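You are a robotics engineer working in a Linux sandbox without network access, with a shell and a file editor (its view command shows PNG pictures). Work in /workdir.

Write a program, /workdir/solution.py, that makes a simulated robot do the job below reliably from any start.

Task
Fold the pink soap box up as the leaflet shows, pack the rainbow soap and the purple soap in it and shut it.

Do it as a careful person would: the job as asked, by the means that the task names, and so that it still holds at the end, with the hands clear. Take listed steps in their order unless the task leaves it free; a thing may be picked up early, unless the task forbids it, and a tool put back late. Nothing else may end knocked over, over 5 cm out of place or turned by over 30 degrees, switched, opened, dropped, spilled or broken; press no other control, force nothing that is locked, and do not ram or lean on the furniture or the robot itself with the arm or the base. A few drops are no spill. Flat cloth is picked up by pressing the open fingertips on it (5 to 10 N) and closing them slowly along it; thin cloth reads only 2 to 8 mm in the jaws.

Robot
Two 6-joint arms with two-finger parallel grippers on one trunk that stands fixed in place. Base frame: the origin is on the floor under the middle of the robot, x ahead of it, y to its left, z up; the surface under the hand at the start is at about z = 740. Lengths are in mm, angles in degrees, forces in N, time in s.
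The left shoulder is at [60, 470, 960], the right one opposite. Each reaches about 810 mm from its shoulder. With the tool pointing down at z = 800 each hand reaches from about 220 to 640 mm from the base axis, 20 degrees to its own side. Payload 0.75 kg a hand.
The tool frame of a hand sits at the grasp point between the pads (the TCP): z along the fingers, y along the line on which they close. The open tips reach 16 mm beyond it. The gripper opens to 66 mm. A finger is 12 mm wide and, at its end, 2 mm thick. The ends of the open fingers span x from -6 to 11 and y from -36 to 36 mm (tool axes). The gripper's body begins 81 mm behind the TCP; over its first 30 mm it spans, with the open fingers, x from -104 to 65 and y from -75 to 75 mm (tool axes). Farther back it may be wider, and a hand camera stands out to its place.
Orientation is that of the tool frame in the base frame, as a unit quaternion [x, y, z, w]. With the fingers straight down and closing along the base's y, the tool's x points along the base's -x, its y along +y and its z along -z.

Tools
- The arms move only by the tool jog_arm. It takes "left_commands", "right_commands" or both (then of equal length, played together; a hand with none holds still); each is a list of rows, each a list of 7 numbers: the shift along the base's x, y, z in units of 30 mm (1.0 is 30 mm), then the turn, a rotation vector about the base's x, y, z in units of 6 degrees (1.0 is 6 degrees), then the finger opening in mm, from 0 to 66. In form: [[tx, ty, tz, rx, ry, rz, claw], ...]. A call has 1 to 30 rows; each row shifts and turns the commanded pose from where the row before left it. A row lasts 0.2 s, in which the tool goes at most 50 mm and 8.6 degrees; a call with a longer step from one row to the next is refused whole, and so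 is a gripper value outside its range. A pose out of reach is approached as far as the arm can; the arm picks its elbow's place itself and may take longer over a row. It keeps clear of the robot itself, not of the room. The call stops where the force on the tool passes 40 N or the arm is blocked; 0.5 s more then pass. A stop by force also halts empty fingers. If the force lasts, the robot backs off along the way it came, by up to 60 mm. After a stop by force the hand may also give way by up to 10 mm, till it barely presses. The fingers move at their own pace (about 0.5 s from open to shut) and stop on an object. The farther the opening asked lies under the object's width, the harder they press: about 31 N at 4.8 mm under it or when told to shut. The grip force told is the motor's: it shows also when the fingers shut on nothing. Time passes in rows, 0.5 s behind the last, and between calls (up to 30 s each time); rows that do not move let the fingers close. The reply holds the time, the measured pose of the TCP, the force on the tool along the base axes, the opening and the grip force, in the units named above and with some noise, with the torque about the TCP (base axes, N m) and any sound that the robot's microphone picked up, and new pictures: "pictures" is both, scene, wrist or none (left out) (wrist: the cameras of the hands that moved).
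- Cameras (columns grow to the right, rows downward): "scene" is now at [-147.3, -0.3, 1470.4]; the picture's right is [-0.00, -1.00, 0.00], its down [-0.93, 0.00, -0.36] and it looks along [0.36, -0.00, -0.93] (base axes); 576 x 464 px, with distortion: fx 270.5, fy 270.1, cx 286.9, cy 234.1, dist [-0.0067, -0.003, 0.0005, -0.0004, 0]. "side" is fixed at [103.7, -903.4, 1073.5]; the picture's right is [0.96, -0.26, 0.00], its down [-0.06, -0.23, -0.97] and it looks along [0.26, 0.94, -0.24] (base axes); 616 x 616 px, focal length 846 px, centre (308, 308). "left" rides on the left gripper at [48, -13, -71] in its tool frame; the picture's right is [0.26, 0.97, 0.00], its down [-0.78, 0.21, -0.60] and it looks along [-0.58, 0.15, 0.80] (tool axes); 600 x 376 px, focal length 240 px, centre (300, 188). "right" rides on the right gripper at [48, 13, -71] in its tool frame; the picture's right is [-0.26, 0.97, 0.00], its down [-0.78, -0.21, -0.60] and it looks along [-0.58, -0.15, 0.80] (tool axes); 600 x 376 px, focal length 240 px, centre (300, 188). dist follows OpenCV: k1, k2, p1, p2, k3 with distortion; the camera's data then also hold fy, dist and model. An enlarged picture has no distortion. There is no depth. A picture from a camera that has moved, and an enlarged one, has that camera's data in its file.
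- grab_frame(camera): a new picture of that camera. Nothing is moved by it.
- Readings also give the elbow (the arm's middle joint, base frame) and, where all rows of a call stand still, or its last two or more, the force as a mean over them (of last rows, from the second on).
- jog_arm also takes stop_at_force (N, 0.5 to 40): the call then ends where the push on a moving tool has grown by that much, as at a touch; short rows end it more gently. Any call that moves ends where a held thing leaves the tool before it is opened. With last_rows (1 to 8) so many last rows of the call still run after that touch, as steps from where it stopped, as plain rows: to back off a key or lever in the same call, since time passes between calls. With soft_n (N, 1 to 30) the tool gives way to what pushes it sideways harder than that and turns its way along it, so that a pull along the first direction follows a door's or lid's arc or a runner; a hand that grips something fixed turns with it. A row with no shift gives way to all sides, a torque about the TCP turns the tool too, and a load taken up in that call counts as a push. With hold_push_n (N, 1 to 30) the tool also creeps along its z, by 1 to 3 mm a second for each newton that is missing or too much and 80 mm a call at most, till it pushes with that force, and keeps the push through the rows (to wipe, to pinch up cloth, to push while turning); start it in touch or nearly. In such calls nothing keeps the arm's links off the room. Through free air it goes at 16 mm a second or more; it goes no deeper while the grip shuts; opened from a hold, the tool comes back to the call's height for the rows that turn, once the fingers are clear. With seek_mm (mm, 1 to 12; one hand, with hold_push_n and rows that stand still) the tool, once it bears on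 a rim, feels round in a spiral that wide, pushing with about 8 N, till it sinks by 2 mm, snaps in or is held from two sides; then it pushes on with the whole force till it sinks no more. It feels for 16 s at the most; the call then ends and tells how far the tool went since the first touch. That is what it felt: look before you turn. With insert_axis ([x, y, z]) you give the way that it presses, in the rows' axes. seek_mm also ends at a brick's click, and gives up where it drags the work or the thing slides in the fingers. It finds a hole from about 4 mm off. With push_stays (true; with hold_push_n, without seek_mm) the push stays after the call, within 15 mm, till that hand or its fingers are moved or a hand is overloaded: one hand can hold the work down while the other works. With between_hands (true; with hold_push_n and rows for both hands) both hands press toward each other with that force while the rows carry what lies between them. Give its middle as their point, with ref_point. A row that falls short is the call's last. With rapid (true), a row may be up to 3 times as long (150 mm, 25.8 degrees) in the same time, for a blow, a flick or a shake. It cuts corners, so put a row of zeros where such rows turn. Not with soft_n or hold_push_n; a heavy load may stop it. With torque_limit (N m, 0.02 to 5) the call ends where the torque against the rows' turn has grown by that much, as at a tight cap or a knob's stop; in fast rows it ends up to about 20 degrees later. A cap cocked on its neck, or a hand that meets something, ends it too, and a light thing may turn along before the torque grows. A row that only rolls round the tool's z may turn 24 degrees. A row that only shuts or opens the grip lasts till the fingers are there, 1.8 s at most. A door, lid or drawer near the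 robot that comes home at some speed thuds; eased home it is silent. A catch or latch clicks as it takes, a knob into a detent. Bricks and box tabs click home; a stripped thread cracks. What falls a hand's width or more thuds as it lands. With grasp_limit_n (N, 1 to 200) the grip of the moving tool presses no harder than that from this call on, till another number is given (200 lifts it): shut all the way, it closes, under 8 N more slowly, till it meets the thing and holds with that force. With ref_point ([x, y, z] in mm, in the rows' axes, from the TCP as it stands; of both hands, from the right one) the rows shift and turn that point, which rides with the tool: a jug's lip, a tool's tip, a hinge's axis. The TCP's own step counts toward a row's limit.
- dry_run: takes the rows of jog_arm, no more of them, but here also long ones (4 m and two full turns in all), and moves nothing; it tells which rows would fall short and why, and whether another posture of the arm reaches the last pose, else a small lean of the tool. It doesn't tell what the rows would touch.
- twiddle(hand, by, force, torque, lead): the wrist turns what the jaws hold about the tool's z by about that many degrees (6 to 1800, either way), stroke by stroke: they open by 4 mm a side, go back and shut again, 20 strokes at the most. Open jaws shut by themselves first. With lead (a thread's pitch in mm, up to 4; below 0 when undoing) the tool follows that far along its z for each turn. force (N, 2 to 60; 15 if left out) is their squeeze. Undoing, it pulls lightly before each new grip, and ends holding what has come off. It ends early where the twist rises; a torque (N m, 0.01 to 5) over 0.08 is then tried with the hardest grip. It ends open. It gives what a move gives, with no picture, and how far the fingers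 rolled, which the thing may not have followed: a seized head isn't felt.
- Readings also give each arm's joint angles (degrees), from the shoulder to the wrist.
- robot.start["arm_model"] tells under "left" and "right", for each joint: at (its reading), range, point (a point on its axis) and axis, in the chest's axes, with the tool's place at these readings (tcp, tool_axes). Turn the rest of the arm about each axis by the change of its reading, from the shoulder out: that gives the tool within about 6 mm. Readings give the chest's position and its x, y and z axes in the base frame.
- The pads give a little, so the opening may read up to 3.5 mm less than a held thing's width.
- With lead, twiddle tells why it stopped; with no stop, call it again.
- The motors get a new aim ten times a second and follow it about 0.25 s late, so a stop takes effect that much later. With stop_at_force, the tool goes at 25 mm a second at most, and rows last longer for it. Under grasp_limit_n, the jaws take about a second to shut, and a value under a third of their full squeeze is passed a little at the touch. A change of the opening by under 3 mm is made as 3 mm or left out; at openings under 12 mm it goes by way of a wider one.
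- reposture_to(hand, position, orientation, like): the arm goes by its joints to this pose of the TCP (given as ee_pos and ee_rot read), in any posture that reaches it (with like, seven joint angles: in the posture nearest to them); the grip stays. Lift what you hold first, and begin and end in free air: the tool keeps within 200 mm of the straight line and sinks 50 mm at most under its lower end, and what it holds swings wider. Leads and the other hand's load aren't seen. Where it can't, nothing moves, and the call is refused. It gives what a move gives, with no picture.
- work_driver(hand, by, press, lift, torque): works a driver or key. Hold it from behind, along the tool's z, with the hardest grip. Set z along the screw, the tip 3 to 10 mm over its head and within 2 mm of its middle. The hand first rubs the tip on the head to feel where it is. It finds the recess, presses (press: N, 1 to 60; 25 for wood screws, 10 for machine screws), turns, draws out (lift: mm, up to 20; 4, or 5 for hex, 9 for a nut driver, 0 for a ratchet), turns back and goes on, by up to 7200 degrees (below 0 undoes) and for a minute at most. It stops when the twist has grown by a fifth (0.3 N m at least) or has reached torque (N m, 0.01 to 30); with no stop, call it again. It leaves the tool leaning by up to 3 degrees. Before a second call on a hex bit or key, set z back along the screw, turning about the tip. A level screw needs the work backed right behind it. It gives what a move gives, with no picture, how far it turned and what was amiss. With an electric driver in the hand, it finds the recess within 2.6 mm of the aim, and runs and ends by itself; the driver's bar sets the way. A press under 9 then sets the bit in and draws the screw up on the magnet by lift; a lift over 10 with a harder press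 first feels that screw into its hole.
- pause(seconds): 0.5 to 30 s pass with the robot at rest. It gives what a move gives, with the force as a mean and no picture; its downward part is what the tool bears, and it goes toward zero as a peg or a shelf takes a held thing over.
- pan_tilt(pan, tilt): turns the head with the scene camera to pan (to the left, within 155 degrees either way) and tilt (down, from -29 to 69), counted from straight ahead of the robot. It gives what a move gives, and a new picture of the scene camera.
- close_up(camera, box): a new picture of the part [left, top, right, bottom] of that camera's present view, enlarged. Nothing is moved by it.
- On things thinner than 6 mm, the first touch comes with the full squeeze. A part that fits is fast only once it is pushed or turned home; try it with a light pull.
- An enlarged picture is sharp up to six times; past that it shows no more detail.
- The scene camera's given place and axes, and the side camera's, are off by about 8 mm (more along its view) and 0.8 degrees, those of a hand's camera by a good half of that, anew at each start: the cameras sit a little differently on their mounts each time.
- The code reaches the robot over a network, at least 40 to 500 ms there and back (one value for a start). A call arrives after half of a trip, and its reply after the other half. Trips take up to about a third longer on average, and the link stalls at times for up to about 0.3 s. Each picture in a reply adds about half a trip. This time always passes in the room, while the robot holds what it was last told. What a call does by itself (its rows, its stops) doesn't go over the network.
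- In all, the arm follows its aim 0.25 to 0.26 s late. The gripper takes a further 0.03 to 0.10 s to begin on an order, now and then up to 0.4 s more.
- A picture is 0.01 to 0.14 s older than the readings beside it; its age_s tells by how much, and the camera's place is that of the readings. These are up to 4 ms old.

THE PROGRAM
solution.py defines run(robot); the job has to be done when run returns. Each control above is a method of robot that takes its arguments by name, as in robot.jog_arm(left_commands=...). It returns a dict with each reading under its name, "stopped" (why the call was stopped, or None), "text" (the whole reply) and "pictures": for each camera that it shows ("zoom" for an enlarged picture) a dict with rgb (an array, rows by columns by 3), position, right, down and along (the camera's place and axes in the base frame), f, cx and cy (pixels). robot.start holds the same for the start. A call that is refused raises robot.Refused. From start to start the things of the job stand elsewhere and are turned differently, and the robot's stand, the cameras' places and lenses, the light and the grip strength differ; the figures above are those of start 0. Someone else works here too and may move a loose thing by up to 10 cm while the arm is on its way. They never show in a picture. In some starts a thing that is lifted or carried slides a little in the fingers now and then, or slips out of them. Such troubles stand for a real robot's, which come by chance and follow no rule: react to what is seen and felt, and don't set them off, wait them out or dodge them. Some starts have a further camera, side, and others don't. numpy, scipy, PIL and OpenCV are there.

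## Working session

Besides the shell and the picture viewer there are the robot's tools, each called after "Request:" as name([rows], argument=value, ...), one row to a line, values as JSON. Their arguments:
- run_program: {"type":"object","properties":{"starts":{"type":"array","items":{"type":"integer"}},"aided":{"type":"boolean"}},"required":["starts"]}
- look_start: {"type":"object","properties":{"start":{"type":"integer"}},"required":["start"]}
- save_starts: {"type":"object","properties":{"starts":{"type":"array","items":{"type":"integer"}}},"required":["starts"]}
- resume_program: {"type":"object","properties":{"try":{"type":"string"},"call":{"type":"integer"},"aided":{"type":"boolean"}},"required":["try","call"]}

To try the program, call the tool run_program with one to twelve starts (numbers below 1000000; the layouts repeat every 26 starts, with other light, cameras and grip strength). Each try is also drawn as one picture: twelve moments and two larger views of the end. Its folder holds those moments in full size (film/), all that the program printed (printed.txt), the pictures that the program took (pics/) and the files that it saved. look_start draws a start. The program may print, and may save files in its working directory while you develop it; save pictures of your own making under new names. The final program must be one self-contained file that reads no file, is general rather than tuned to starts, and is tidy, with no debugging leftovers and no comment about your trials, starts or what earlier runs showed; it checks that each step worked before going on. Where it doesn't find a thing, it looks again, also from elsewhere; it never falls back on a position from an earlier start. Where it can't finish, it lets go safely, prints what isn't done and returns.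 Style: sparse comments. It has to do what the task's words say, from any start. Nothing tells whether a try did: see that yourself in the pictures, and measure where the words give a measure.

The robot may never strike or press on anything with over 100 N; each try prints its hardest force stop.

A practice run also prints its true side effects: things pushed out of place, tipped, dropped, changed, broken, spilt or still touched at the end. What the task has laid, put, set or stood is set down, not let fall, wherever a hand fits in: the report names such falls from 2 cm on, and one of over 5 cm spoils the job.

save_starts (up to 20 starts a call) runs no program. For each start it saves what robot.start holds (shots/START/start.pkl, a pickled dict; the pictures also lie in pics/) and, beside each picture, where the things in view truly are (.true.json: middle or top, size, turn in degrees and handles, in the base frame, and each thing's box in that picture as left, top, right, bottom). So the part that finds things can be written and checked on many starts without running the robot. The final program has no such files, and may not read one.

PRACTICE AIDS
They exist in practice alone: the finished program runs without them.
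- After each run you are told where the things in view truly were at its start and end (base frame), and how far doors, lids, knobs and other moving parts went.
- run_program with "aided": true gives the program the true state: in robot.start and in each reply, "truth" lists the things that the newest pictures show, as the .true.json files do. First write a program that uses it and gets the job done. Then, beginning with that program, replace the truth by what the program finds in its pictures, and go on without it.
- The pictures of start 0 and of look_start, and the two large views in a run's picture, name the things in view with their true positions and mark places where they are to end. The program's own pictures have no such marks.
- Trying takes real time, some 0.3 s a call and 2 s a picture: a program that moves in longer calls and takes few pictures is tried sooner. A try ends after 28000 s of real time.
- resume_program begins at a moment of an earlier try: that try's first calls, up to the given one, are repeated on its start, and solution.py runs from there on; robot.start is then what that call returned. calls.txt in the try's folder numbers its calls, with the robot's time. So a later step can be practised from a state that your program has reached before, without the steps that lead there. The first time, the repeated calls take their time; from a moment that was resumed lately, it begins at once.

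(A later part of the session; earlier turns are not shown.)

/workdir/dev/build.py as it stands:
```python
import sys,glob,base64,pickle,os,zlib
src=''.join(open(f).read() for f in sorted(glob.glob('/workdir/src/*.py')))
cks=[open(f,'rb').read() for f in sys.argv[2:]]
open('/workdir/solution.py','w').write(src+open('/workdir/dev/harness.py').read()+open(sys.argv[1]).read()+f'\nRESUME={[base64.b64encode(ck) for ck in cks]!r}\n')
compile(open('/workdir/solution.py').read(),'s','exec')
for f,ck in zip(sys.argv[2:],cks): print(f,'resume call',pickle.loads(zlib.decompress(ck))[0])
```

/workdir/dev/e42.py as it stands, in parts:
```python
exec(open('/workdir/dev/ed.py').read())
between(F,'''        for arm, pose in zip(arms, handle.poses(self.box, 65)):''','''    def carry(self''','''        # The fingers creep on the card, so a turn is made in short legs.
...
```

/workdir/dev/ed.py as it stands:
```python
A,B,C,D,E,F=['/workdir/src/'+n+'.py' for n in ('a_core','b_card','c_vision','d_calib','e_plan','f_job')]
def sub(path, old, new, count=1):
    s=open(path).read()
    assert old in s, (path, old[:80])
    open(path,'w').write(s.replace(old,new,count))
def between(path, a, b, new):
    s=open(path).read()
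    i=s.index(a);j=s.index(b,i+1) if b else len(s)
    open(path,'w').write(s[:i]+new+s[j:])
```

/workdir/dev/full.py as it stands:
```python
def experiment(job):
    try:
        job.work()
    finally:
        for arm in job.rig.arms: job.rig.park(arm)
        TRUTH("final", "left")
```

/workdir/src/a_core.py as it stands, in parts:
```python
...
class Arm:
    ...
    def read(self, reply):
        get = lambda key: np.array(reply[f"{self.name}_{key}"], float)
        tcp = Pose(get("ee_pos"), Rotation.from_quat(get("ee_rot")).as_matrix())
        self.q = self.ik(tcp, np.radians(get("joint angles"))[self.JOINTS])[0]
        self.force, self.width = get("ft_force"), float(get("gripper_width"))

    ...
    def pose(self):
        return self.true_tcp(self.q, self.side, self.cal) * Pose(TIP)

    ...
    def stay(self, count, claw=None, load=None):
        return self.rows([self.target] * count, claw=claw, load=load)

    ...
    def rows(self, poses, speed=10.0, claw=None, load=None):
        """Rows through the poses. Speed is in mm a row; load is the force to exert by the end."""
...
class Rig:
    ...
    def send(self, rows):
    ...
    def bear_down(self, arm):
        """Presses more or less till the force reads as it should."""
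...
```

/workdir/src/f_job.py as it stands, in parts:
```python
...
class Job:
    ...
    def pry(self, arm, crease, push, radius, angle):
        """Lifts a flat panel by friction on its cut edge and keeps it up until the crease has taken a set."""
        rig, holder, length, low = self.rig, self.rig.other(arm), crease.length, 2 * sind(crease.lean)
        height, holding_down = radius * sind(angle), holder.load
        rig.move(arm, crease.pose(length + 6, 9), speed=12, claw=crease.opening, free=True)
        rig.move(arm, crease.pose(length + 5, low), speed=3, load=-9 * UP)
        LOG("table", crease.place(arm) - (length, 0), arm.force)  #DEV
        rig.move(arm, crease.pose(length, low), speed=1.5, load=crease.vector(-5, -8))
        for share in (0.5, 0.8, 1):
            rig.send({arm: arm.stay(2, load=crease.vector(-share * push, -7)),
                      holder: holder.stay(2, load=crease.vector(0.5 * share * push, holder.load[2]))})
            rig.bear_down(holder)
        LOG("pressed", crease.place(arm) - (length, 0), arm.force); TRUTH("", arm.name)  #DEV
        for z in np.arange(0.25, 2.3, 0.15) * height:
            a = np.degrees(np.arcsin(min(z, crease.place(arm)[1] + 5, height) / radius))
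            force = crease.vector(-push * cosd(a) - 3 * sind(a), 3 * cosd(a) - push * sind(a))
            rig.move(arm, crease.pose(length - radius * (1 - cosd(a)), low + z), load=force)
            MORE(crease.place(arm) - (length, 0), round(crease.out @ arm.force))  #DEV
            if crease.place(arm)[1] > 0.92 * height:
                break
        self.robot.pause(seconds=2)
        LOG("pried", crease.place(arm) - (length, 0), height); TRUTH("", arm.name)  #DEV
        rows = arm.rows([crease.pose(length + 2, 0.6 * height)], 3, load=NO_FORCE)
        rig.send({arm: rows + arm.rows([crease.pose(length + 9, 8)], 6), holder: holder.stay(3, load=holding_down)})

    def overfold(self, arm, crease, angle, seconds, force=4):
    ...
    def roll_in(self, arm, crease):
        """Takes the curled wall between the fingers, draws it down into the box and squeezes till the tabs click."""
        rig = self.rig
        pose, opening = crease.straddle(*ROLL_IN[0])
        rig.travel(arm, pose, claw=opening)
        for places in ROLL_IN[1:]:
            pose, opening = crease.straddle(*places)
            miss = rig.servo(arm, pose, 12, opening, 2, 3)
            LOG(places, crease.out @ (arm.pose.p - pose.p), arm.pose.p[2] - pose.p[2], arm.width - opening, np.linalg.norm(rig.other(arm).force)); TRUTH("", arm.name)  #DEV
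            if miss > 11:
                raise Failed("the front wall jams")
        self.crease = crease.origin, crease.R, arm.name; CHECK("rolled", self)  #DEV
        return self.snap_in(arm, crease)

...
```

```bash
cd /workdir && for s in 263 272 279; do echo $s; grep -B3 -A20 "== curled" runs/100_start$s/log.txt | grep -v "press\|STOP\|TEXT" | cut -c1-150 | head -16; done; echo; sed -n '/^#312 TROUBLE/,/== front_wall/p' runs/100_start259/log.txt | grep -v "press \|find_box\|soap\|TEXT\|STOP" | cut -c1-170
```

```text
263
#262 swing [-3.7  1. ] |  {WT:62.8 FW:85.7 LFE:93.0 RFE:91.9 RS:81.4}
#264 over [-3.7  1. ] |  {WT:61.3 FW:88.4 LFE:97.0 RFE:95.8}
#268 locate left [[96 1.00] [112 1.00]] [-1.3 -2.3] {front wall:48.8} [[31234 48.8] [30995 47.9] [30995 47.9]] |  {LFE:84.3 FW:49.7 RFE:84.2} err [5. 
#268 == curled t 630 real 1032
#275 [[62 31] [34 51]] 1.2 1.0 -1.5 29.5 |  at [355. 179. 136.   0.]
#277 [[42 30] [14 51]] -0.86 0.64 1.0 29.9 |  {WT:67.6 FW:54.8}
#279 [[28 30] [0 55]] 0.60 -1.1 -1.7 29.2 |  {WT:69.9 FW:64.4}
#281 [[17 31] [-11 58]] -1.2 -1.4 0.00 28.8 |  {WT:75.6 FW:69.1}
#284 [[8 31] [-20 58]] 1.1 0.32 0.50 28.3 |  {WT:66.0 FW:79.8 LFE:87.0 RFE:87.1}
#286 [[4 31] [-25 54]] 1.2 0.73 0.09 30.1 |  {WT:64.1 FW:86.7 LFE:95.7 RFE:94.7}
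#290 [[4 28] [-27 46]] -1.1 -1.3 1.5 27.4 |  {WT:71.5 IW:8.0 FW:90.2 LFE:103 RFE:102 LS:82.7 RS:82.7}
#293 [[3 24] [-28 37]] 0.57 -0.91 0.08 27.9 |  {WT:87.1 IW:10.2 FW:91.3 LS:89.4 RS:89.2}
#296 [[3 20] [-27 29]] 0.34 -0.64 0.18 27.6 |  {WT:99.2 IW:14.6 LFE:96.5 RFE:95.8 LS:92.2 RS:91.4}
#298 [[2 17] [-24 22]] 0.75 0.62 0.72 27.3 |  {WT:98.3 IW:30.5 LFE:93.9 RFE:93.8}
#301 [[2 12] [-21 15]] 1.6 0.16 -0.69 30.6 |  {WT:99.2 IW:50.1 LFE:91.0 RFE:90.6}
#303 [[2 9] [-19 11]] 0.66 1.4 1.6 30.9 |  {IW:52.4 LFE:90.1}
272
#268 swing [-2.5  1.1] |  {WT:60.7 FW:85.8 LFE:94.2 RFE:91.6}
#270 over [-2.5  1.1] |  {WT:58.9 FW:89.6 LFE:99.9 RFE:97.2}
#274 locate left [[42 0.53] [119 1.00]] [ 0.9 -3.5] {front wall:47.3} [[28179 47.7] [28211 47.3] [28211 47.3]] |  {LFE:84.1 FW:50.1 RFE:83.8} err [ 8.
#274 == curled t 627 real 1070
#283 [[62 31] [34 51]] -0.32 2.8 -1.5 26.8 |  {BW:0.10}
#286 [[42 30] [14 51]] -0.31 -0.76 0.90 27.5 |  {WT:67.1 FW:57.1}
#289 [[28 30] [0 55]] -1.3 -0.84 1.2 28.1 |  {WT:70.1 FW:68.0}
#292 [[17 31] [-11 58]] 0.51 -0.12 0.00 27.8 |  {WT:74.6 RS:80.8}
#296 [[8 31] [-20 58]] 1.5 0.26 0.00 28.7 |  {WT:66.2 FW:79.8 LFE:86.7 RFE:87.1}
#299 [[4 31] [-25 54]] -0.13 -0.67 -0.61 29.2 |  {WT:61.0 FW:92.1 LFE:105 RFE:103}
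#303 [[4 28] [-27 46]] -1.1 1.3 1.2 29.8 |  {WT:64.5 IW:11.3 LFE:106 RFE:108 LS:81.0}
#307 [[3 24] [-28 37]] 0.59 2.5 0.78 29.4 |  {WT:63.3 IW:30.9 LFE:105 LS:82.4 RS:82.6}
#312 [[3 20] [-27 29]] 1.5 -2.1 0.58 29.2 |  {WT:86.2 IW:42.4 FW:86.0 BW:2.5 LFE:89.0 RFE:89.0 LS:87.8 RS:87.8} at [338. 163. 162.   3.]
#317 [[2 17] [-24 22]] 2.0 -2.2 0.92 31.7 |  {WT:92.8 IW:45.1 FW:87.2 BW:0.60 LS:88.9 RS:88.9} at [338. 163. 162.   1.]
#322 [[2 12] [-21 15]] 2.3 -0.13 -1.1 32.0 |  {WT:97.6 IW:54.6 FW:89.0 LS:89.9 RS:90.0}
#324 [[2 9] [-19 11]] 1.2 0.60 1.1 32.3 |  {IW:57.0}
279
#268 swing [-3.1  1.2] |  {WT:58.6 BW:1.2 FW:88.2 LFE:94.8 RFE:97.1 LS:81.1}
#270 over [-3.1  1.2] |  {WT:57.5 FW:91.4 LFE:99.7 RFE:102}
#274 locate left [[37 0.40] [112 1.00]] [ 0.7 -1. ] {front wall:53.1} [[27421 53.1] [27380 52.7] [27380 52.7]] |  {LFE:84.6 FW:51.4 RFE:84.3} err [ 4.
#274 == curled t 612 real 1028
#282 [[62 31] [34 51]] 0.49 -0.36 -1.5 30.7 |  {BW:0.10}
#284 [[42 30] [14 51]] -0.62 -0.21 0.80 29.7 |  {WT:61.4 FW:56.2}
#288 [[28 30] [0 55]] -1.8 1.5 1.1 29.4 |  {WT:69.5 FW:61.2}
#291 [[17 31] [-11 58]] -1.1 0.11 -0.30 29.9 |  {WT:70.6 FW:68.7}
#293 [[8 31] [-20 58]] 1.5 -0.80 0.00 30.3 |  {WT:68.6 FW:76.2 LFE:86.3 RFE:85.9}
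#295 [[4 31] [-25 54]] 0.40 -0.17 -0.81 30.4 |  {WT:66.6 BW:1.4 FW:85.0 LFE:93.4 RFE:93.8}
#299 [[4 28] [-27 46]] 1.1 0.50 0.65 29.8 |  {WT:75.3 BW:0.10 IW:9.0 FW:83.0 LFE:92.2 RFE:92.4 LS:82.4 RS:82.4}
#302 [[3 24] [-28 37]] -1.2 -1.0 0.48 29.9 |  {WT:89.8 IW:7.8 FW:89.8 LFE:99.7 RFE:99.8 LS:89.4 RS:89.4}
#304 [[3 20] [-27 29]] -0.46 0.42 -0.12 29.4 |  {WT:98.5 IW:13.6 LFE:94.9 RFE:95.0 LS:91.9 RS:91.9}
#306 [[2 17] [-24 22]] 0.54 1.4 -1.3 30.0 |  {WT:99.4 IW:31.8 LFE:93.6 RFE:93.6}
#310 [[2 12] [-21 15]] -0.55 -1.2 0.61 29.9 |  {WT:98.1 IW:48.7 LFE:90.2 RFE:90.2}
#315 [[2 9] [-19 11]] -0.40 1.5 -0.90 31.8 |  {IW:56.3 FW:88.5}

#312 TROUBLE stopped in row 4 (left hand): the force on the tool passed its limit at 48 N (the readings are from after the stop); the commanded pose is now the measured o
#316 LAG left [-6.  -0.5 -4.2]
#319 states [[14217 61.7 57.7 2.9] [14341 62.4 52.6 55.7] [14397 62.1 88.6 105]]
#319 survey {WT:60.1 RFE:83.9 FW:50.9 LFE:84.8} err [-1.6 -0.4  0.8] at [345. 139. 162.   0.]
#319 plan front wall here 0.19 there [340.  160.  162.8] 0.33 0.13
#319 do front wall [343.4 138.6 162.8] 0.19 left [[-90 [0.0 40.0 -60.0 36.0 0.60]] [-90 [0.0 68.0 -60.0 36.0 0.60]]]
#321 locate left [[101 0.91] [98 0.92]] [ 3.  -0.7] {front wall:49.8 wall top:80.1 inner wall:105}  |  err [ 1.4 -1.  -0.6]
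#322 LAG right [ 3.  -5.6 -3.3]
#323 locate right [[109 1.00] [114 0.99]] [-2.2 -3.1] {}  |  err [-0.7 -4.1 -0. ]
#329 locate left [[89 0.86] [84 0.83]] [-0.1  0.3] {}  |  err [ 2.3 -0.8 -0.6]
#329 == curled t 730 real 1163
#337 [[62 31] [34 51]] -0.45 1.3 -1.2 31.7 |  at [345. 141. 162.   0.]
#339 [[42 30] [14 51]] 0.53 -0.53 1.1 33.1 |  {WT:63.8 FW:54.0}
#341 [[28 30] [0 55]] -0.46 -0.14 -1.4 31.9 |  {WT:65.2 FW:66.4}
#343 [[17 31] [-11 58]] -0.69 0.18 0.00 31.8 |  {WT:68.7 FW:71.4}
#345 [[8 31] [-20 58]] 1.6 -0.83 0.40 32.2 |  {WT:69.9 FW:75.6 LFE:86.2 RFE:85.6}
#347 [[4 31] [-25 54]] 0.76 1.6 -0.21 31.3 |  {WT:66.9 BW:2.4 FW:83.9 LFE:91.5 RFE:93.8} at [345. 141. 162.   2.]
#351 [[4 28] [-27 46]] 0.51 -0.23 1.4 31.1 |  {WT:69.5 IW:10.0 BW:-0.0 FW:89.1 LFE:100 RFE:102 LS:81.7 RS:81.7} at [345. 141. 162.   0.]
#355 [[3 24] [-28 37]] 0.08 -1.1 0.78 32.8 |  {WT:88.1 IW:6.0 LFE:98.5 RFE:100 LS:88.5 RS:88.6}
#359 [[3 20] [-27 29]] -0.34 -0.12 0.58 31.8 |  {WT:98.1 IW:14.6 LFE:92.3 RFE:96.4 LS:90.6 RS:92.2}
#363 [[2 17] [-24 22]] 0.79 -2.9 0.22 32.8 |  {IW:36.8 LFE:89.8 RFE:91.9}
#367 TROUBLE stopped in row 1 (right hand): the force on the tool passed its limit at 42 N (the readings are from after the stop); the commanded pose is now the measured 
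#371 LAG left [-6.3 -4.8 -6.7]
#374 states [[14509 64.5 55.2 12.5] [14648 64.7 52.1 56.8] [14707 65.3 83.0 99.4]]
#374 survey {WT:62.1 IW:24.7 RFE:83.9 FW:51.6 LFE:84.8 RS:79.3 LS:82.5} err [-1.2 -1.   1.1] at [346. 145. 162.   0.]
#374 plan front wall here 0.19 there [340.  160.  163.1] 0.34 0.13
#374 do front wall [344.8 144.  163.1] 0.19 left [[-90 [0.0 40.0 -60.0 36.0 0.60]] [-90 [0.0 68.0 -60.0 36.0 0.60]]]
#376 locate left [[76 1.00] [76 1.00]] [2.4 0.2] {front wall:54.7 wall top:17.5 inner wall:80.4}  |  err [ 1.2 -0.8  0.1]
#377 LAG right [-3.4 -2.9 -5.8]
#378 locate right [[94 1.00] [96 1.00]] [-1.2 -3.9] {}  |  err [-0.  -4.6  0.8]
#383 locate left [[59 1.00] [58 1.00]] [ 0.1 -0.2] {}  |  err [ 1.3 -1.   0.2]
#383 == curled t 808 real 1259
#393 [[62 31] [34 51]] -0.46 -0.58 -0.81 30.4 | 
#395 [[42 30] [14 51]] -1.5 0.74 -1.4 30.8 | 
#399 [[28 30] [0 55]] -0.24 0.87 0.26 29.5 | 
#401 [[17 31] [-11 58]] 1.1 1.1 -1.1 30.1 |  {FW:60.8}
#403 [[8 31] [-20 58]] 0.36 -0.61 1.2 32.7 |  {FW:74.4 LFE:86.2 RFE:85.3}
#405 [[4 31] [-25 54]] 0.21 -0.31 0.39 32.1 |  {BW:1.4 FW:80.1 LFE:87.4 RFE:86.8}
#407 [[4 28] [-27 46]] -0.34 0.72 1.8 31.4 |  {BW:0.10 FW:81.1}
#411 [[3 24] [-28 37]] 0.70 -0.81 0.38 30.9 |  {WT:64.8 IW:45.5 FW:83.6 LFE:88.9 RFE:89.1 RS:82.3}
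#416 [[3 20] [-27 29]] -1.5 -2.3 0.18 32.8 |  {WT:85.9 IW:35.6 FW:85.5 LS:87.6 RS:87.6}
#418 [[2 17] [-24 22]] -0.79 1.3 -1.1 32.3 |  {WT:94.6 IW:37.8 FW:88.3 LS:89.4 RS:89.4}
#424 [[2 12] [-21 15]] -1.3 1.1 -0.29 31.4 |  {WT:98.3 IW:50.2}
#429 [[2 9] [-19 11]] -1.4 2.9 -2.2 28.1 |  {WT:97.1 IW:59.0}
#430 == rolled t 860 real 1329
#431 rock -9 0 [0 -14] 11.3 19.7 0 | 
#433 rock -7 0 [0 -14] 11.0 19.7 0 | 
#435 rock -8 0 [6 -2] 11.6 19.7 0 |  {IW:60.7 WT:96.0}
#437 rock -8 0 [11 -2] 11.6 19.5 0 | 
#439 rock -8 0 [15 -2] 11.5 19.5 0 | 
#441 rock -4 0 [12 -14] 11.2 19.3 0 |  {IW:63.4 WT:94.2}
#443 rock -5 15 [12 -14] 9.2 16.6 0 |  {IW:80.5 WT:83.5}
#445 rock -4 0 [0 -14] 9.0 16.8 0 |  {IW:82.5 WT:82.2 LS:87.8 RS:87.8}
#447 rock -5 15 [0 -14] 7.4 13.4 0 |  {FW:89.5 IW:107 WT:71.4}
#449 rock -4 -6 [0 -14] 5.9 8.8 2 |  {IW:99.4 FW:90.7 WT:81.4 LFE:90.0 RFE:90.0}
#452 LAG left [-3.3 -2.9 -7.2]
#453 == front_wall t 893 real 1388
```

```bash
cd /workdir && cat > dev/rolls.py <<'E'
import re,glob,sys,math
for f in sorted(sum([glob.glob(f'/workdir/runs/{r}_start*/log.txt') for r in sys.argv[1:]],[])):
    out=''
    for l in open(f):
        m=re.match(r'#\d+ \[\[(-?\d+) (-?\d+)\] \[.*?\]\] (\S+) (\S+) ',l)
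        if m: out+=('\n    ' if m[1]=='62' and out else ' ')+f'{math.hypot(float(m[3]),float(m[4])):.0f}'
        elif out and ('== front_wall' in l): out+=' OK';break
        elif out and 'TROUBLE' in l: out+=' !'+l.split('TROUBLE ')[1][:22]
    print(f.split('/')[-2][9:].rjust(4),out)
E
python3 dev/rolls.py 093 094 100
```

```text
   0  2 2 1 1 1 2 2 1 3 4 4 4 OK
   1  1 1 1 0 1 1 2 2 1 3 1 2 OK
  14  2 1 1 1 1 1 1 1 1 1 2 2 OK
  16  6 1 1 1 1 2 1 0 2 3 1 5 OK
  19  3 1 3 1 0 0 1 2 1 1 0 1 OK
  21  1 1 1 1 1 1 0 2 2 1 2 4 OK
  22  1 1 1 1 2 1 2 2 1 1 1 1 OK
  24  1 0 1 2 2 1 1 3 0 1 0 0 OK
   3  1 1 1 0 2 2 1 1 1 1 2 1 OK
   5  1 0 1 2 1 2 1 0 0 0 2 0 OK
   6  2 1 1 1 0 1 2 1 2 0 1 1 OK
   8  1 2 2 1 1 1 0 3 5 4 !stopped in row 1 (righ
    0 1 1 1 2 1 0 1 1 1 1 2 OK
 106  1 1 1 1 1 1 0 1 1 1 2 1 OK
 108  1 1 1 1 2 1 2 2 3 3 1 1 OK
 111  0 2 1 1 1 0 0 1 1 1 1 3 OK
 113  1 2 0 1 1 0 2 2 1 3 2 1 OK
 114  1 1 1 2 6 7 9 !the front wall jams | 
    2 3 1 0 2 1 1 1 2 2 1 2 OK
 115  1 1 3 1 2 1 2 3 4 4 2 1 !the tabs didn't click  !the box isn't where it
    3 1 1 4 1 4 2 2 2 3 5 3 !the tabs didn't click  !the box isn't where it !the box isn't where it !the box isn't where it
 116  2 1 1 0 1 1 1 1 2 1 0 1 OK
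 117  2 2 1 1 0 0 1 1 2 1 1 2 OK
 119  3 2 1 1 1 1 1 1 1 2 0 0 OK
 121  1 2 1 1 1 2 1 2 0 0 2 2 OK
 122  1 0 0 1 1 2 2 1 1 1 2 2 OK
 124  1 1 0 1 1 0 2 1 1 1 2 3 OK
 259  1 2 1 3 6 7 10 !stopped in row 4 (left
    1 1 0 1 2 2 1 1 0 3 !stopped in row 1 (righ
    1 2 1 2 1 0 1 1 3 2 2 3 OK
 261  2 1 1 1 1 1 2 2 1 1 1 3 OK
 263  2 1 1 2 1 1 2 1 1 1 2 2 OK
 265  1 1 1 0 1 1 1 2 1 2 5 5 OK
 268  1 0 0 1 0 1 2 1 2 1 1 1 OK
 272  3 1 2 1 2 1 2 3 3 3 2 1 OK
 274 
 276  1 0 1 1 1 1 1 1 1 1 3 4 OK
 279  1 1 2 1 2 0 1 2 1 2 1 2 OK
 281  2 0 3 5 2 1 1 3 5 2 1 1 OK
 283  0 1 3 0 0 0 2 0 2 3 2 2 OK
 284  0 2 1 2 5 9 !stopped in row 4 (left
    2 3 1 2 1 1 1 2 2 4 1 2 OK
```

```bash
cd /workdir && cat > dev/e43.py <<'E'
exec(open('/workdir/dev/ed.py').read())
sub(F,'''            if miss > 11:''','''            if miss > 6.5:''')
sub(F,'''        rig.send({arm: rows + arm.rows([crease.pose(length + 9, 8)], 6), holder: holder.stay(3, load=holding_down)})
''','''        rig.send({arm: rows + arm.rows([crease.pose(length + 9, 8)], 6), holder: holder.stay(3, load=0.8 * holding_down)})
        rig.bear_down(holder)
''')
sub(F,'''        rig.send({arm: rows + arm.rows([crease.pose(length + 9, 8)], 6), holder: holder.stay(3, load=0.8 * holding_down)})
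''','''        rows += arm.rows([crease.pose(length + 9, 8)], 6)
        rig.send({arm: rows, holder: holder.stay(3, load=0.8 * holding_down)})
''')
E
python3 dev/e43.py && python3 dev/build.py dev/full.py
```

```text
(no output)
```

Request:
run_program(starts=[274,300,312,313,318,319,321,322,329,330,332,334], aided=true)

```text
start 274: the program ran to its end; ended at 1230 s after 594 calls; force stops 0; side effects: none; picture: runs/101_start274/film.png
truly, at the start (base frame, mm): pink soap box middle [398.0, 52.0, 741.0], turned -71.0 degrees; rainbow soap middle [341.0, -308.0, 758.0], turned -55.0 degrees; pink soap box inside top [400.0, 52.0, 743.0], turned -71.0 degrees; purple soap middle [423.0, -259.0, 758.0], turned -62.0 degrees; soap board middle [382.0, -284.0, 743.0], turned -59.0 degrees; pink soap box front wall middle [332.0, 29.0, 741.0], turned to -0.0 degrees (shut 90.0, open 0.0); pink soap box wall top middle [312.0, 22.0, 741.0], turned to -0.0 degrees (shut 90.0, open 0.0); pink soap box inner wall middle [292.0, 15.0, 741.0], turned to -0.0 degrees (shut 90.0, open 0.0); pink soap box left front ear middle [297.0, 127.0, 741.0], turned to 0.0 degrees (shut 90.0, open 0.0); pink soap box left side middle [364.0, 151.0, 741.0], turned to 0.0 degrees (shut 90.0, open 0.0); pink soap box back wall middle [464.0, 75.0, 741.0], turned to -0.0 degrees (shut 90.0, open 0.0); pink soap box right front ear middle [366.0, -70.0, 741.0], turned to 0.0 degrees (shut 90.0, open 0.0); pink soap box left back ear middle [429.0, 173.0, 741.0], turned to 0.0 degrees (shut 90.0, open 0.0); pink soap box right side middle [432.0, -47.0, 741.0], turned to 0.0 degrees (shut 90.0, open 0.0); pink soap box right back ear middle [497.0, -24.0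, 741.0], turned to 0.0 degrees (shut 90.0, open 0.0); pink soap box lid middle [525.0, 96.0, 741.0], turned to -0.0 degrees (shut 90.0, open 0.0)
truly, at the end (base frame, mm): pink soap box middle [375.0, 49.0, 741.0], turned -6.0 degrees; rainbow soap middle [338.0, 57.0, 755.0], turned -95.0 degrees; pink soap box inside top [375.0, 51.0, 743.0], turned -6.0 degrees; purple soap middle [407.0, 46.0, 755.0], turned -97.0 degrees; soap board middle [382.0, -284.0, 743.0], turned -59.0 degrees; pink soap box back wall middle [381.0, 101.0, 760.0], turned to 86.4 degrees (shut 90.0, open 0.0); pink soap box left back ear middle [315.0, 104.0, 759.0], turned to 89.7 degrees (shut 90.0, open 0.0); pink soap box right back ear middle [446.0, 90.0, 759.0], turned to 90.1 degrees (shut 90.0, open 0.0)
truly, parts that move: pink soap box front wall turns from 90 (shut) to 0 (open) degrees: -0 at the start, -0.1 to 90.7 on the way, 89.2 at the end; pink soap box wall top turns from 90 (shut) to 0 (open) degrees: -0 at the start, -0 to 100.2 on the way, 80.8 at the end; pink soap box inner wall turns from 90 (shut) to 0 (open) degrees: -0 at the start, -0 to 109.3 on the way, 97.9 at the end; pink soap box left front ear turns from 90 (shut) to 0 (open) degrees: 0 at the start, -11.4 to 144.7 on the way, 89.4 at the end; pink soap box left side turns from 90 (shut) to 0 (open) degrees: 0 at the start, -0.3 to 139.6 on the way, 90 at the end; pink soap box back wall turns from 90 (shut) to 0 (open) degrees: -0 at the start, -0.2 to 90.7 on the way, 86.4 at the end; pink soap box right front ear turns from 90 (shut) to 0 (open) degrees: 0 at the start, -11.7 to 139.4 on the way, 89.4 at the end; pink soap box left back ear turns from 90 (shut) to 0 (open) degrees: 0 at the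 start, -11.4 to 142.3 on the way, 89.7 at the end

start 300: the program ran to its end; ended at 1308 s after 602 calls; force stops 1, the hardest at 40 N; side effects: none; picture: runs/101_start300/film.png
truly, at the start (base frame, mm): pink soap box middle [398.0, 52.0, 741.0], turned -71.0 degrees; rainbow soap middle [341.0, -308.0, 758.0], turned -55.0 degrees; pink soap box inside top [400.0, 52.0, 743.0], turned -71.0 degrees; purple soap middle [423.0, -259.0, 758.0], turned -62.0 degrees; soap board middle [382.0, -284.0, 743.0], turned -59.0 degrees; pink soap box inner wall middle [292.0, 15.0, 741.0], turned to -0.0 degrees (shut 90.0, open 0.0); pink soap box wall top middle [312.0, 22.0, 741.0], turned to -0.0 degrees (shut 90.0, open 0.0); pink soap box front wall middle [332.0, 29.0, 741.0], turned to -0.0 degrees (shut 90.0, open 0.0); pink soap box left front ear middle [297.0, 127.0, 741.0], turned to 0.0 degrees (shut 90.0, open 0.0); pink soap box left side middle [364.0, 151.0, 741.0], turned to 0.0 degrees (shut 90.0, open 0.0); pink soap box right front ear middle [366.0, -70.0, 741.0], turned to 0.0 degrees (shut 90.0, open 0.0); pink soap box right side middle [432.0, -47.0, 741.0], turned to 0.0 degrees (shut 90.0, open 0.0); pink soap box back wall middle [464.0, 75.0, 741.0], turned to -0.0 degrees (shut 90.0, open 0.0); pink soap box left back ear middle [429.0, 173.0, 741.0], turned to 0.0 degrees (shut 90.0, open 0.0); pink soap box right back ear middle [497.0, -24.0, 741.0], turned to 0.0 degrees (shut 90.0, open 0.0); pink soap box lid middle [525.0, 96.0, 741.0], turned to -0.0 degrees (shut 90.0, open 0.0)
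truly, at the end (base frame, mm): pink soap box middle [396.0, 48.0, 741.0], turned -6.0 degrees; rainbow soap middle [359.0, 55.0, 755.0], turned -96.0 degrees; pink soap box inside top [396.0, 50.0, 743.0], turned -6.0 degrees; purple soap middle [426.0, 46.0, 755.0], turned -97.0 degrees; soap board middle [382.0, -284.0, 743.0], turned -59.0 degrees; pink soap box left back ear middle [336.0, 104.0, 759.0], turned to 89.2 degrees (shut 90.0, open 0.0); pink soap box back wall middle [402.0, 101.0, 760.0], turned to 86.3 degrees (shut 90.0, open 0.0); pink soap box right back ear middle [467.0, 89.0, 759.0], turned to 89.2 degrees (shut 90.0, open 0.0)
truly, parts that move: pink soap box inner wall turns from 90 (shut) to 0 (open) degrees: -0 at the start, -0 to 106.8 on the way, 95.6 at the end; pink soap box wall top turns from 90 (shut) to 0 (open) degrees: -0 at the start, -0 to 107.3 on the way, 83.2 at the end; pink soap box front wall turns from 90 (shut) to 0 (open) degrees: -0 at the start, -0.1 to 90 on the way, 89.2 at the end; pink soap box left front ear turns from 90 (shut) to 0 (open) degrees: 0 at the start, -5.4 to 144.7 on the way, 89.4 at the end; pink soap box left side turns from 90 (shut) to 0 (open) degrees: 0 at the start, -0.2 to 136.8 on the way, 89.9 at the end; pink soap box right front ear turns from 90 (shut) to 0 (open) degrees: 0 at the start, -9.6 to 139.9 on the way, 89.4 at the end; pink soap box right side turns from 90 (shut) to 0 (open) degrees: 0 at the start, 0 to 138.7 on the way, 90.2 at the end; pink soap box back wall turns from 90 (shut) to 0 (open) degrees: -0 at the start, -0.4 to 90.8 on the way, 86.3 at the end

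start 312: the program ran to its end; ended at 1490 s after 625 calls; force stops 2, the hardest at 40 N; side effects: none; picture: runs/101_start312/film.png
truly, at the start (base frame, mm): pink soap box middle [259.0, 41.0, 741.0], turned -102.0 degrees; rainbow soap middle [352.0, -259.0, 758.0], turned -169.0 degrees; pink soap box inside top [260.0, 41.0, 743.0], turned -102.0 degrees; purple soap middle [363.0, -354.0, 758.0], turned -176.0 degrees; pink soap box back wall middle [327.0, 26.0, 741.0], turned to -0.0 degrees (shut 90.0, open 0.0); pink soap box right back ear middle [303.0, -75.0, 741.0], turned to 0.0 degrees (shut 90.0, open 0.0); pink soap box right side middle [236.0, -61.0, 741.0], turned to 0.0 degrees (shut 90.0, open 0.0); pink soap box lid middle [390.0, 12.0, 741.0], turned to -0.0 degrees (shut 90.0, open 0.0); pink soap box right lid wing middle [371.0, -80.0, 741.0], turned to 0.0 degrees (shut 90.0, open 0.0); pink soap box front wall middle [190.0, 56.0, 741.0], turned to -0.0 degrees (shut 90.0, open 0.0); pink soap box right front ear middle [167.0, -45.0, 741.0], turned to 0.0 degrees (shut 90.0, open 0.0); pink soap box wall top middle [170.0, 61.0, 741.0], turned to -0.0 degrees (shut 90.0, open 0.0); pink soap box left back ear middle [348.0, 128.0, 741.0], turned to 0.0 degrees (shut 90.0, open 0.0); pink soap box left side middle [281.0, 144.0, 741.0], turned to 0.0 degrees (shut 90.0, open 0.0); pink soap box lid flap middle [448.0, -1.0, 741.0], turned to 0.0 degrees (shut 90.0, open 0.0); pink soap box inner wall middle [149.0, 66.0, 741.0], turned to -0.0 degrees (shut 90.0, open 0.0)
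truly, at the end (base frame, mm): pink soap box middle [403.0, 22.0, 741.0], turned -4.0 degrees; rainbow soap middle [369.0, 30.0, 755.0], turned 86.0 degrees; pink soap box inside top [403.0, 24.0, 743.0], turned -4.0 degrees; purple soap middle [437.0, 19.0, 755.0], turned 85.0 degrees; soap board middle [358.0, -307.0, 743.0], turned -173.0 degrees
truly, parts that move: pink soap box back wall turns from 90 (shut) to 0 (open) degrees: -0 at the start, -0.3 to 91 on the way, 86.3 at the end; pink soap box right back ear turns from 90 (shut) to 0 (open) degrees: 0 at the start, -12.2 to 141.7 on the way, 89.2 at the end; pink soap box right side turns from 90 (shut) to 0 (open) degrees: 0 at the start, 0 to 140 on the way, 90 at the end; pink soap box lid turns from 90 (shut) to 0 (open) degrees: -0 at the start, -0.2 to 97.2 on the way, 97.2 at the end; pink soap box right lid wing turns from 90 (shut) to 0 (open) degrees: 0 at the start, -0.1 to 172 on the way, 98.1 at the end; pink soap box front wall turns from 90 (shut) to 0 (open) degrees: -0 at the start, -0.1 to 92 on the way, 89.2 at the end; pink soap box right front ear turns from 90 (shut) to 0 (open) degrees: 0 at the start, -12.2 to 143.5 on the way, 89.4 at the end; pink soap box wall top turns from 90 (shut) to 0 (open) degrees: -0 at the start, -0 to 105.6 on the way, 83 at the end

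start 313: the program ran to its end; ended at 3176 s after 1613 calls; force stops 0; side effects: none; picture: runs/101_start313/film.png
truly, at the start (base frame, mm): pink soap box middle [337.0, 184.0, 741.0], turned 150.0 degrees; rainbow soap middle [295.0, -188.0, 758.0], turned -58.0 degrees; pink soap box inside top [337.0, 182.0, 743.0], turned 150.0 degrees; purple soap middle [380.0, -142.0, 758.0], turned -65.0 degrees; pink soap box front wall middle [372.0, 244.0, 741.0], turned to -0.0 degrees (shut 90.0, open 0.0); pink soap box wall top middle [382.0, 263.0, 741.0], turned to -0.0 degrees (shut 90.0, open 0.0); pink soap box inner wall middle [393.0, 281.0, 741.0], turned to 0.0 degrees (shut 90.0, open 0.0); pink soap box left front ear middle [463.0, 193.0, 741.0], turned to 0.0 degrees (shut 90.0, open 0.0); pink soap box left side middle [428.0, 132.0, 741.0], turned to 0.0 degrees (shut 90.0, open 0.0); pink soap box back wall middle [303.0, 123.0, 741.0], turned to -0.0 degrees (shut 90.0, open 0.0); pink soap box right front ear middle [281.0, 296.0, 741.0], turned to 0.0 degrees (shut 90.0, open 0.0); pink soap box right side middle [246.0, 236.0, 741.0], turned to 0.0 degrees (shut 90.0, open 0.0); pink soap box left back ear middle [394.0, 72.0, 741.0], turned to 0.0 degrees (shut 90.0, open 0.0); pink soap box right back ear middle [213.0, 175.0, 741.0], turned to 0.0 degrees (shut 90.0, open 0.0); pink soap box lid middle [271.0, 67.0, 741.0], turned to -0.0 degrees (shut 90.0, open 0.0); pink soap box left lid wing middle [352.0, 18.0, 741.0], turned to 0.0 degrees (shut 90.0, open 0.0)
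truly, at the end (base frame, mm): pink soap box middle [337.0, 161.0, 741.0], turned 155.0 degrees; rainbow soap middle [295.0, -188.0, 758.0], turned -58.0 degrees; pink soap box inside top [336.0, 160.0, 743.0], turned 155.0 degrees; purple soap middle [380.0, -142.0, 758.0], turned -65.0 degrees; pink soap box inner wall middle [379.0, 249.0, 779.0], turned to 1.4 degrees (shut 90.0, open 0.0); pink soap box wall top middle [373.0, 238.0, 763.0], turned to 20.1 degrees (shut 90.0, open 0.0); pink soap box right front ear middle [297.0, 236.0, 763.0], turned to 84.2 degrees (shut 90.0, open 0.0); pink soap box front wall middle [366.0, 222.0, 751.0], turned to 30.6 degrees (shut 90.0, open 0.0); pink soap box right side middle [256.0, 200.0, 759.0], turned to 78.5 degrees (shut 90.0, open 0.0); soap box leaflet middle [671.0, 317.0, 873.0], turned -103.0 degrees; pink soap box left front ear middle [420.0, 178.0, 763.0], turned to 83.4 degrees (shut 90.0, open 0.0); soap board middle [338.0, -165.0, 743.0], turned -62.0 degrees; pink soap box right back ear middle [252.0, 146.0, 763.0], turned to 84.2 degrees (shut 90.0, open 0.0); pink soap box left side middle [418.0, 123.0, 759.0], turned to 80.2 degrees (shut 90.0, open 0.0); pink soap box left back ear middle [378.0, 85.0, 763.0], turned to 82.9 degrees (shut 90.0, open 0.0); pink soap box back wall middle [307.0, 98.0, 742.0], turned to 0.3 degrees (shut 90.0, open 0.0)
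truly, parts that move: pink soap box front wall turns from 90 (shut) to 0 (open) degrees: -0 at the start, -0.4 to 58.3 on the way, 30.6 at the end; pink soap box wall top turns from 90 (shut) to 0 (open) degrees: -0 at the start, -0.5 to 43.2 on the way, 20.1 at the end; pink soap box inner wall turns from 90 (shut) to 0 (open) degrees: 0 at the start, -1 to 14.1 on the way, 1.4 at the end; pink soap box left front ear turns from 90 (shut) to 0 (open) degrees: 0 at the start, -11.4 to 144.7 on the way, 83.4 at the end; pink soap box left side turns from 90 (shut) to 0 (open) degrees: 0 at the start, -0.1 to 139.6 on the way, 80.2 at the end; pink soap box back wall turns from 90 (shut) to 0 (open) degrees: -0 at the start, -0.1 to 0.6 on the way, 0.3 at the end; pink soap box right front ear turns from 90 (shut) to 0 (open) degrees: 0 at the start, -4.8 to 145.5 on the way, 84.2 at the end; pink soap box right side turns from 90 (shut) to 0 (open) degrees: 0 at the start, 0 to 136.6 on the way, 78.5 at the end
EXC ['measuring', 'left side', 'right side']

start 318: the program ran to its end; ended at 1213 s after 597 calls; force stops 0; side effects: none; picture: runs/101_start318/film.png
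truly, at the start (base frame, mm): pink soap box middle [327.0, 244.0, 741.0], turned 8.0 degrees; rainbow soap middle [495.0, -44.0, 758.0], turned 83.0 degrees; pink soap box inside top [327.0, 245.0, 743.0], turned 8.0 degrees; purple soap middle [401.0, -26.0, 758.0], turned 76.0 degrees; pink soap box right lid wing middle [402.0, 392.0, 741.0], turned to 0.0 degrees (shut 90.0, open 0.0); pink soap box right back ear middle [421.0, 326.0, 741.0], turned to 0.0 degrees (shut 90.0, open 0.0); pink soap box lid middle [309.0, 377.0, 741.0], turned to -0.0 degrees (shut 90.0, open 0.0); pink soap box back wall middle [318.0, 313.0, 741.0], turned to -0.0 degrees (shut 90.0, open 0.0); pink soap box lid flap middle [301.0, 436.0, 741.0], turned to 0.0 degrees (shut 90.0, open 0.0); pink soap box right side middle [431.0, 258.0, 741.0], turned to 0.0 degrees (shut 90.0, open 0.0); soap board middle [448.0, -35.0, 743.0], turned 79.0 degrees; pink soap box inner wall middle [342.0, 132.0, 741.0], turned to -0.0 degrees (shut 90.0, open 0.0); pink soap box wall top middle [339.0, 153.0, 741.0], turned to -0.0 degrees (shut 90.0, open 0.0); pink soap box left lid wing middle [215.0, 366.0, 741.0], turned to 0.0 degrees (shut 90.0, open 0.0); pink soap box left front ear middle [233.0, 160.0, 741.0], turned to 0.0 degrees (shut 90.0, open 0.0); pink soap box right front ear middle [440.0, 188.0, 741.0], turned to 0.0 degrees (shut 90.0, open 0.0)
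truly, at the end (base frame, mm): pink soap box middle [333.0, 118.0, 741.0], turned -5.0 degrees; rainbow soap middle [295.0, 124.0, 755.0], turned 86.0 degrees; pink soap box inside top [333.0, 119.0, 743.0], turned -5.0 degrees; purple soap middle [365.0, 126.0, 755.0], turned 84.0 degrees; pink soap box back wall middle [337.0, 170.0, 760.0], turned to 86.5 degrees (shut 90.0, open 0.0); pink soap box right back ear middle [402.0, 160.0, 759.0], turned to 90.2 degrees (shut 90.0, open 0.0); pink soap box left back ear middle [271.0, 171.0, 759.0], turned to 90.3 degrees (shut 90.0, open 0.0); pink soap box lid middle [333.0, 125.0, 774.0], turned to 97.2 degrees (shut 90.0, open 0.0); pink soap box right lid wing middle [414.0, 117.0, 762.0], turned to 94.4 degrees (shut 90.0, open 0.0); pink soap box right side middle [419.0, 111.0, 760.0], turned to 90.0 degrees (shut 90.0, open 0.0); pink soap box left lid wing middle [254.0, 130.0, 762.0], turned to 100.0 degrees (shut 90.0, open 0.0); pink soap box left side middle [246.0, 125.0, 760.0], turned to 90.0 degrees (shut 90.0, open 0.0)
truly, parts that move: pink soap box right lid wing turns from 90 (shut) to 0 (open) degrees: 0 at the start, 0 to 170.7 on the way, 94.4 at the end; pink soap box right back ear turns from 90 (shut) to 0 (open) degrees: 0 at the start, -0.3 to 144.3 on the way, 90.2 at the end; pink soap box lid turns from 90 (shut) to 0 (open) degrees: -0 at the start, -0.2 to 97.2 on the way, 97.2 at the end; pink soap box back wall turns from 90 (shut) to 0 (open) degrees: -0 at the start, -0.3 to 90.7 on the way, 86.5 at the end; pink soap box lid flap turns from 90 (shut) to 0 (open) degrees: 0 at the start, 0 to 108.6 on the way, 81.9 at the end; pink soap box right side turns from 90 (shut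) to 0 (open) degrees: 0 at the start, 0 to 134.3 on the way, 90 at the end; pink soap box inner wall turns from 90 (shut) to 0 (open) degrees: -0 at the start, -0 to 108.1 on the way, 95.9 at the end; pink soap box wall top turns from 90 (shut) to 0 (open) degrees: -0 at the start, -0 to 111.5 on the way, 82.9 at the end

start 319: the program ran to its end; ended at 1256 s after 632 calls; force stops 0; side effects: none; picture: runs/101_start319/film.png
truly, at the start (base frame, mm): pink soap box middle [327.0, 120.0, 741.0], turned 8.0 degrees; rainbow soap middle [435.0, -205.0, 758.0], turned 6.0 degrees; pink soap box inside top [327.0, 122.0, 743.0], turned 8.0 degrees; purple soap middle [431.0, -109.0, 758.0], turned -1.0 degrees; pink soap box back wall middle [318.0, 189.0, 741.0], turned to -0.0 degrees (shut 90.0, open 0.0); soap board middle [433.0, -157.0, 743.0], turned 2.0 degrees; pink soap box inner wall middle [342.0, 9.0, 741.0], turned to -0.0 degrees (shut 90.0, open 0.0); pink soap box front wall middle [336.0, 51.0, 741.0], turned to -0.0 degrees (shut 90.0, open 0.0); pink soap box wall top middle [339.0, 30.0, 741.0], turned to -0.0 degrees (shut 90.0, open 0.0); pink soap box right side middle [431.0, 134.0, 741.0], turned to 0.0 degrees (shut 90.0, open 0.0); pink soap box left side middle [223.0, 106.0, 741.0], turned to 0.0 degrees (shut 90.0, open 0.0); pink soap box lid middle [309.0, 253.0, 741.0], turned to -0.0 degrees (shut 90.0, open 0.0); pink soap box right back ear middle [421.0, 202.0, 741.0], turned to 0.0 degrees (shut 90.0, open 0.0); pink soap box left back ear middle [214.0, 174.0, 741.0], turned to 0.0 degrees (shut 90.0, open 0.0); pink soap box right front ear middle [440.0, 64.0, 741.0], turned to 0.0 degrees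 (shut 90.0, open 0.0); pink soap box left front ear middle [233.0, 37.0, 741.0], turned to 0.0 degrees (shut 90.0, open 0.0)
truly, at the end (base frame, mm): pink soap box middle [378.0, 43.0, 741.0], turned -4.0 degrees; rainbow soap middle [344.0, 46.0, 755.0], turned 87.0 degrees; pink soap box inside top [378.0, 45.0, 743.0], turned -4.0 degrees; purple soap middle [416.0, 37.0, 755.0], turned 86.0 degrees; soap board middle [433.0, -157.0, 743.0], turned 2.0 degrees; pink soap box back wall middle [381.0, 96.0, 760.0], turned to 86.9 degrees (shut 90.0, open 0.0); pink soap box left back ear middle [315.0, 96.0, 759.0], turned to 89.2 degrees (shut 90.0, open 0.0); pink soap box right back ear middle [447.0, 87.0, 759.0], turned to 89.2 degrees (shut 90.0, open 0.0)
truly, parts that move: pink soap box back wall turns from 90 (shut) to 0 (open) degrees: -0 at the start, -0.1 to 90.8 on the way, 86.9 at the end; pink soap box inner wall turns from 90 (shut) to 0 (open) degrees: -0 at the start, -1.1 to 108.4 on the way, 95.4 at the end; pink soap box front wall turns from 90 (shut) to 0 (open) degrees: -0 at the start, -0.1 to 92.8 on the way, 89.2 at the end; pink soap box wall top turns from 90 (shut) to 0 (open) degrees: -0 at the start, -0 to 112.3 on the way, 83.4 at the end; pink soap box right side turns from 90 (shut) to 0 (open) degrees: 0 at the start, 0 to 135 on the way, 89.9 at the end; pink soap box left side turns from 90 (shut) to 0 (open) degrees: 0 at the start, -0.1 to 140.6 on the way, 89.9 at the end; pink soap box lid turns from 90 (shut) to 0 (open) degrees: -0 at the start, -0.3 to 97 on the way, 97 at the end; pink soap box right back ear turns from 90 (shut) to 0 (open) degrees: 0 at the start, -1.5 to 144.4 on the way, 89.2 at the end

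start 321: the program ran to its end; ended at 1381 s after 567 calls; force stops 0; side effects: none; picture: runs/101_start321/film.png
truly, at the start (base frame, mm): pink soap box middle [322.0, 53.0, 741.0], turned -87.0 degrees; rainbow soap middle [406.0, -260.0, 758.0], turned -165.0 degrees; pink soap box inside top [323.0, 53.0, 743.0], turned -87.0 degrees; purple soap middle [424.0, -355.0, 758.0], turned -172.0 degrees; pink soap box right side middle [326.0, -51.0, 741.0], turned to 0.0 degrees (shut 90.0, open 0.0); pink soap box right back ear middle [395.0, -48.0, 741.0], turned to 0.0 degrees (shut 90.0, open 0.0); pink soap box back wall middle [391.0, 56.0, 741.0], turned to -0.0 degrees (shut 90.0, open 0.0); pink soap box right front ear middle [256.0, -54.0, 741.0], turned to 0.0 degrees (shut 90.0, open 0.0); pink soap box right lid wing middle [462.0, -35.0, 741.0], turned to 0.0 degrees (shut 90.0, open 0.0); pink soap box front wall middle [252.0, 50.0, 741.0], turned to -0.0 degrees (shut 90.0, open 0.0); pink soap box lid middle [456.0, 59.0, 741.0], turned to -0.0 degrees (shut 90.0, open 0.0); pink soap box wall top middle [231.0, 49.0, 741.0], turned to -0.0 degrees (shut 90.0, open 0.0); soap board middle [415.0, -308.0, 743.0], turned -169.0 degrees; pink soap box inner wall middle [210.0, 48.0, 741.0], turned to -0.0 degrees (shut 90.0, open 0.0); pink soap box left side middle [317.0, 158.0, 741.0], turned to 0.0 degrees (shut 90.0, open 0.0); pink soap box left back ear middle [386.0, 160.0, 741.0], turned to 0.0 degrees (shut 90.0, open 0.0)
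truly, at the end (base frame, mm): pink soap box middle [382.0, 50.0, 741.0], turned -6.0 degrees; rainbow soap middle [348.0, 60.0, 755.0], turned 82.0 degrees; pink soap box inside top [382.0, 52.0, 743.0], turned -6.0 degrees; purple soap middle [417.0, 47.0, 755.0], turned 83.0 degrees; soap board middle [415.0, -307.0, 743.0], turned -169.0 degrees; pink soap box left back ear middle [322.0, 106.0, 759.0], turned to 89.5 degrees (shut 90.0, open 0.0); pink soap box back wall middle [387.0, 103.0, 760.0], turned to 86.3 degrees (shut 90.0, open 0.0); pink soap box right back ear middle [452.0, 91.0, 759.0], turned to 89.6 degrees (shut 90.0, open 0.0)
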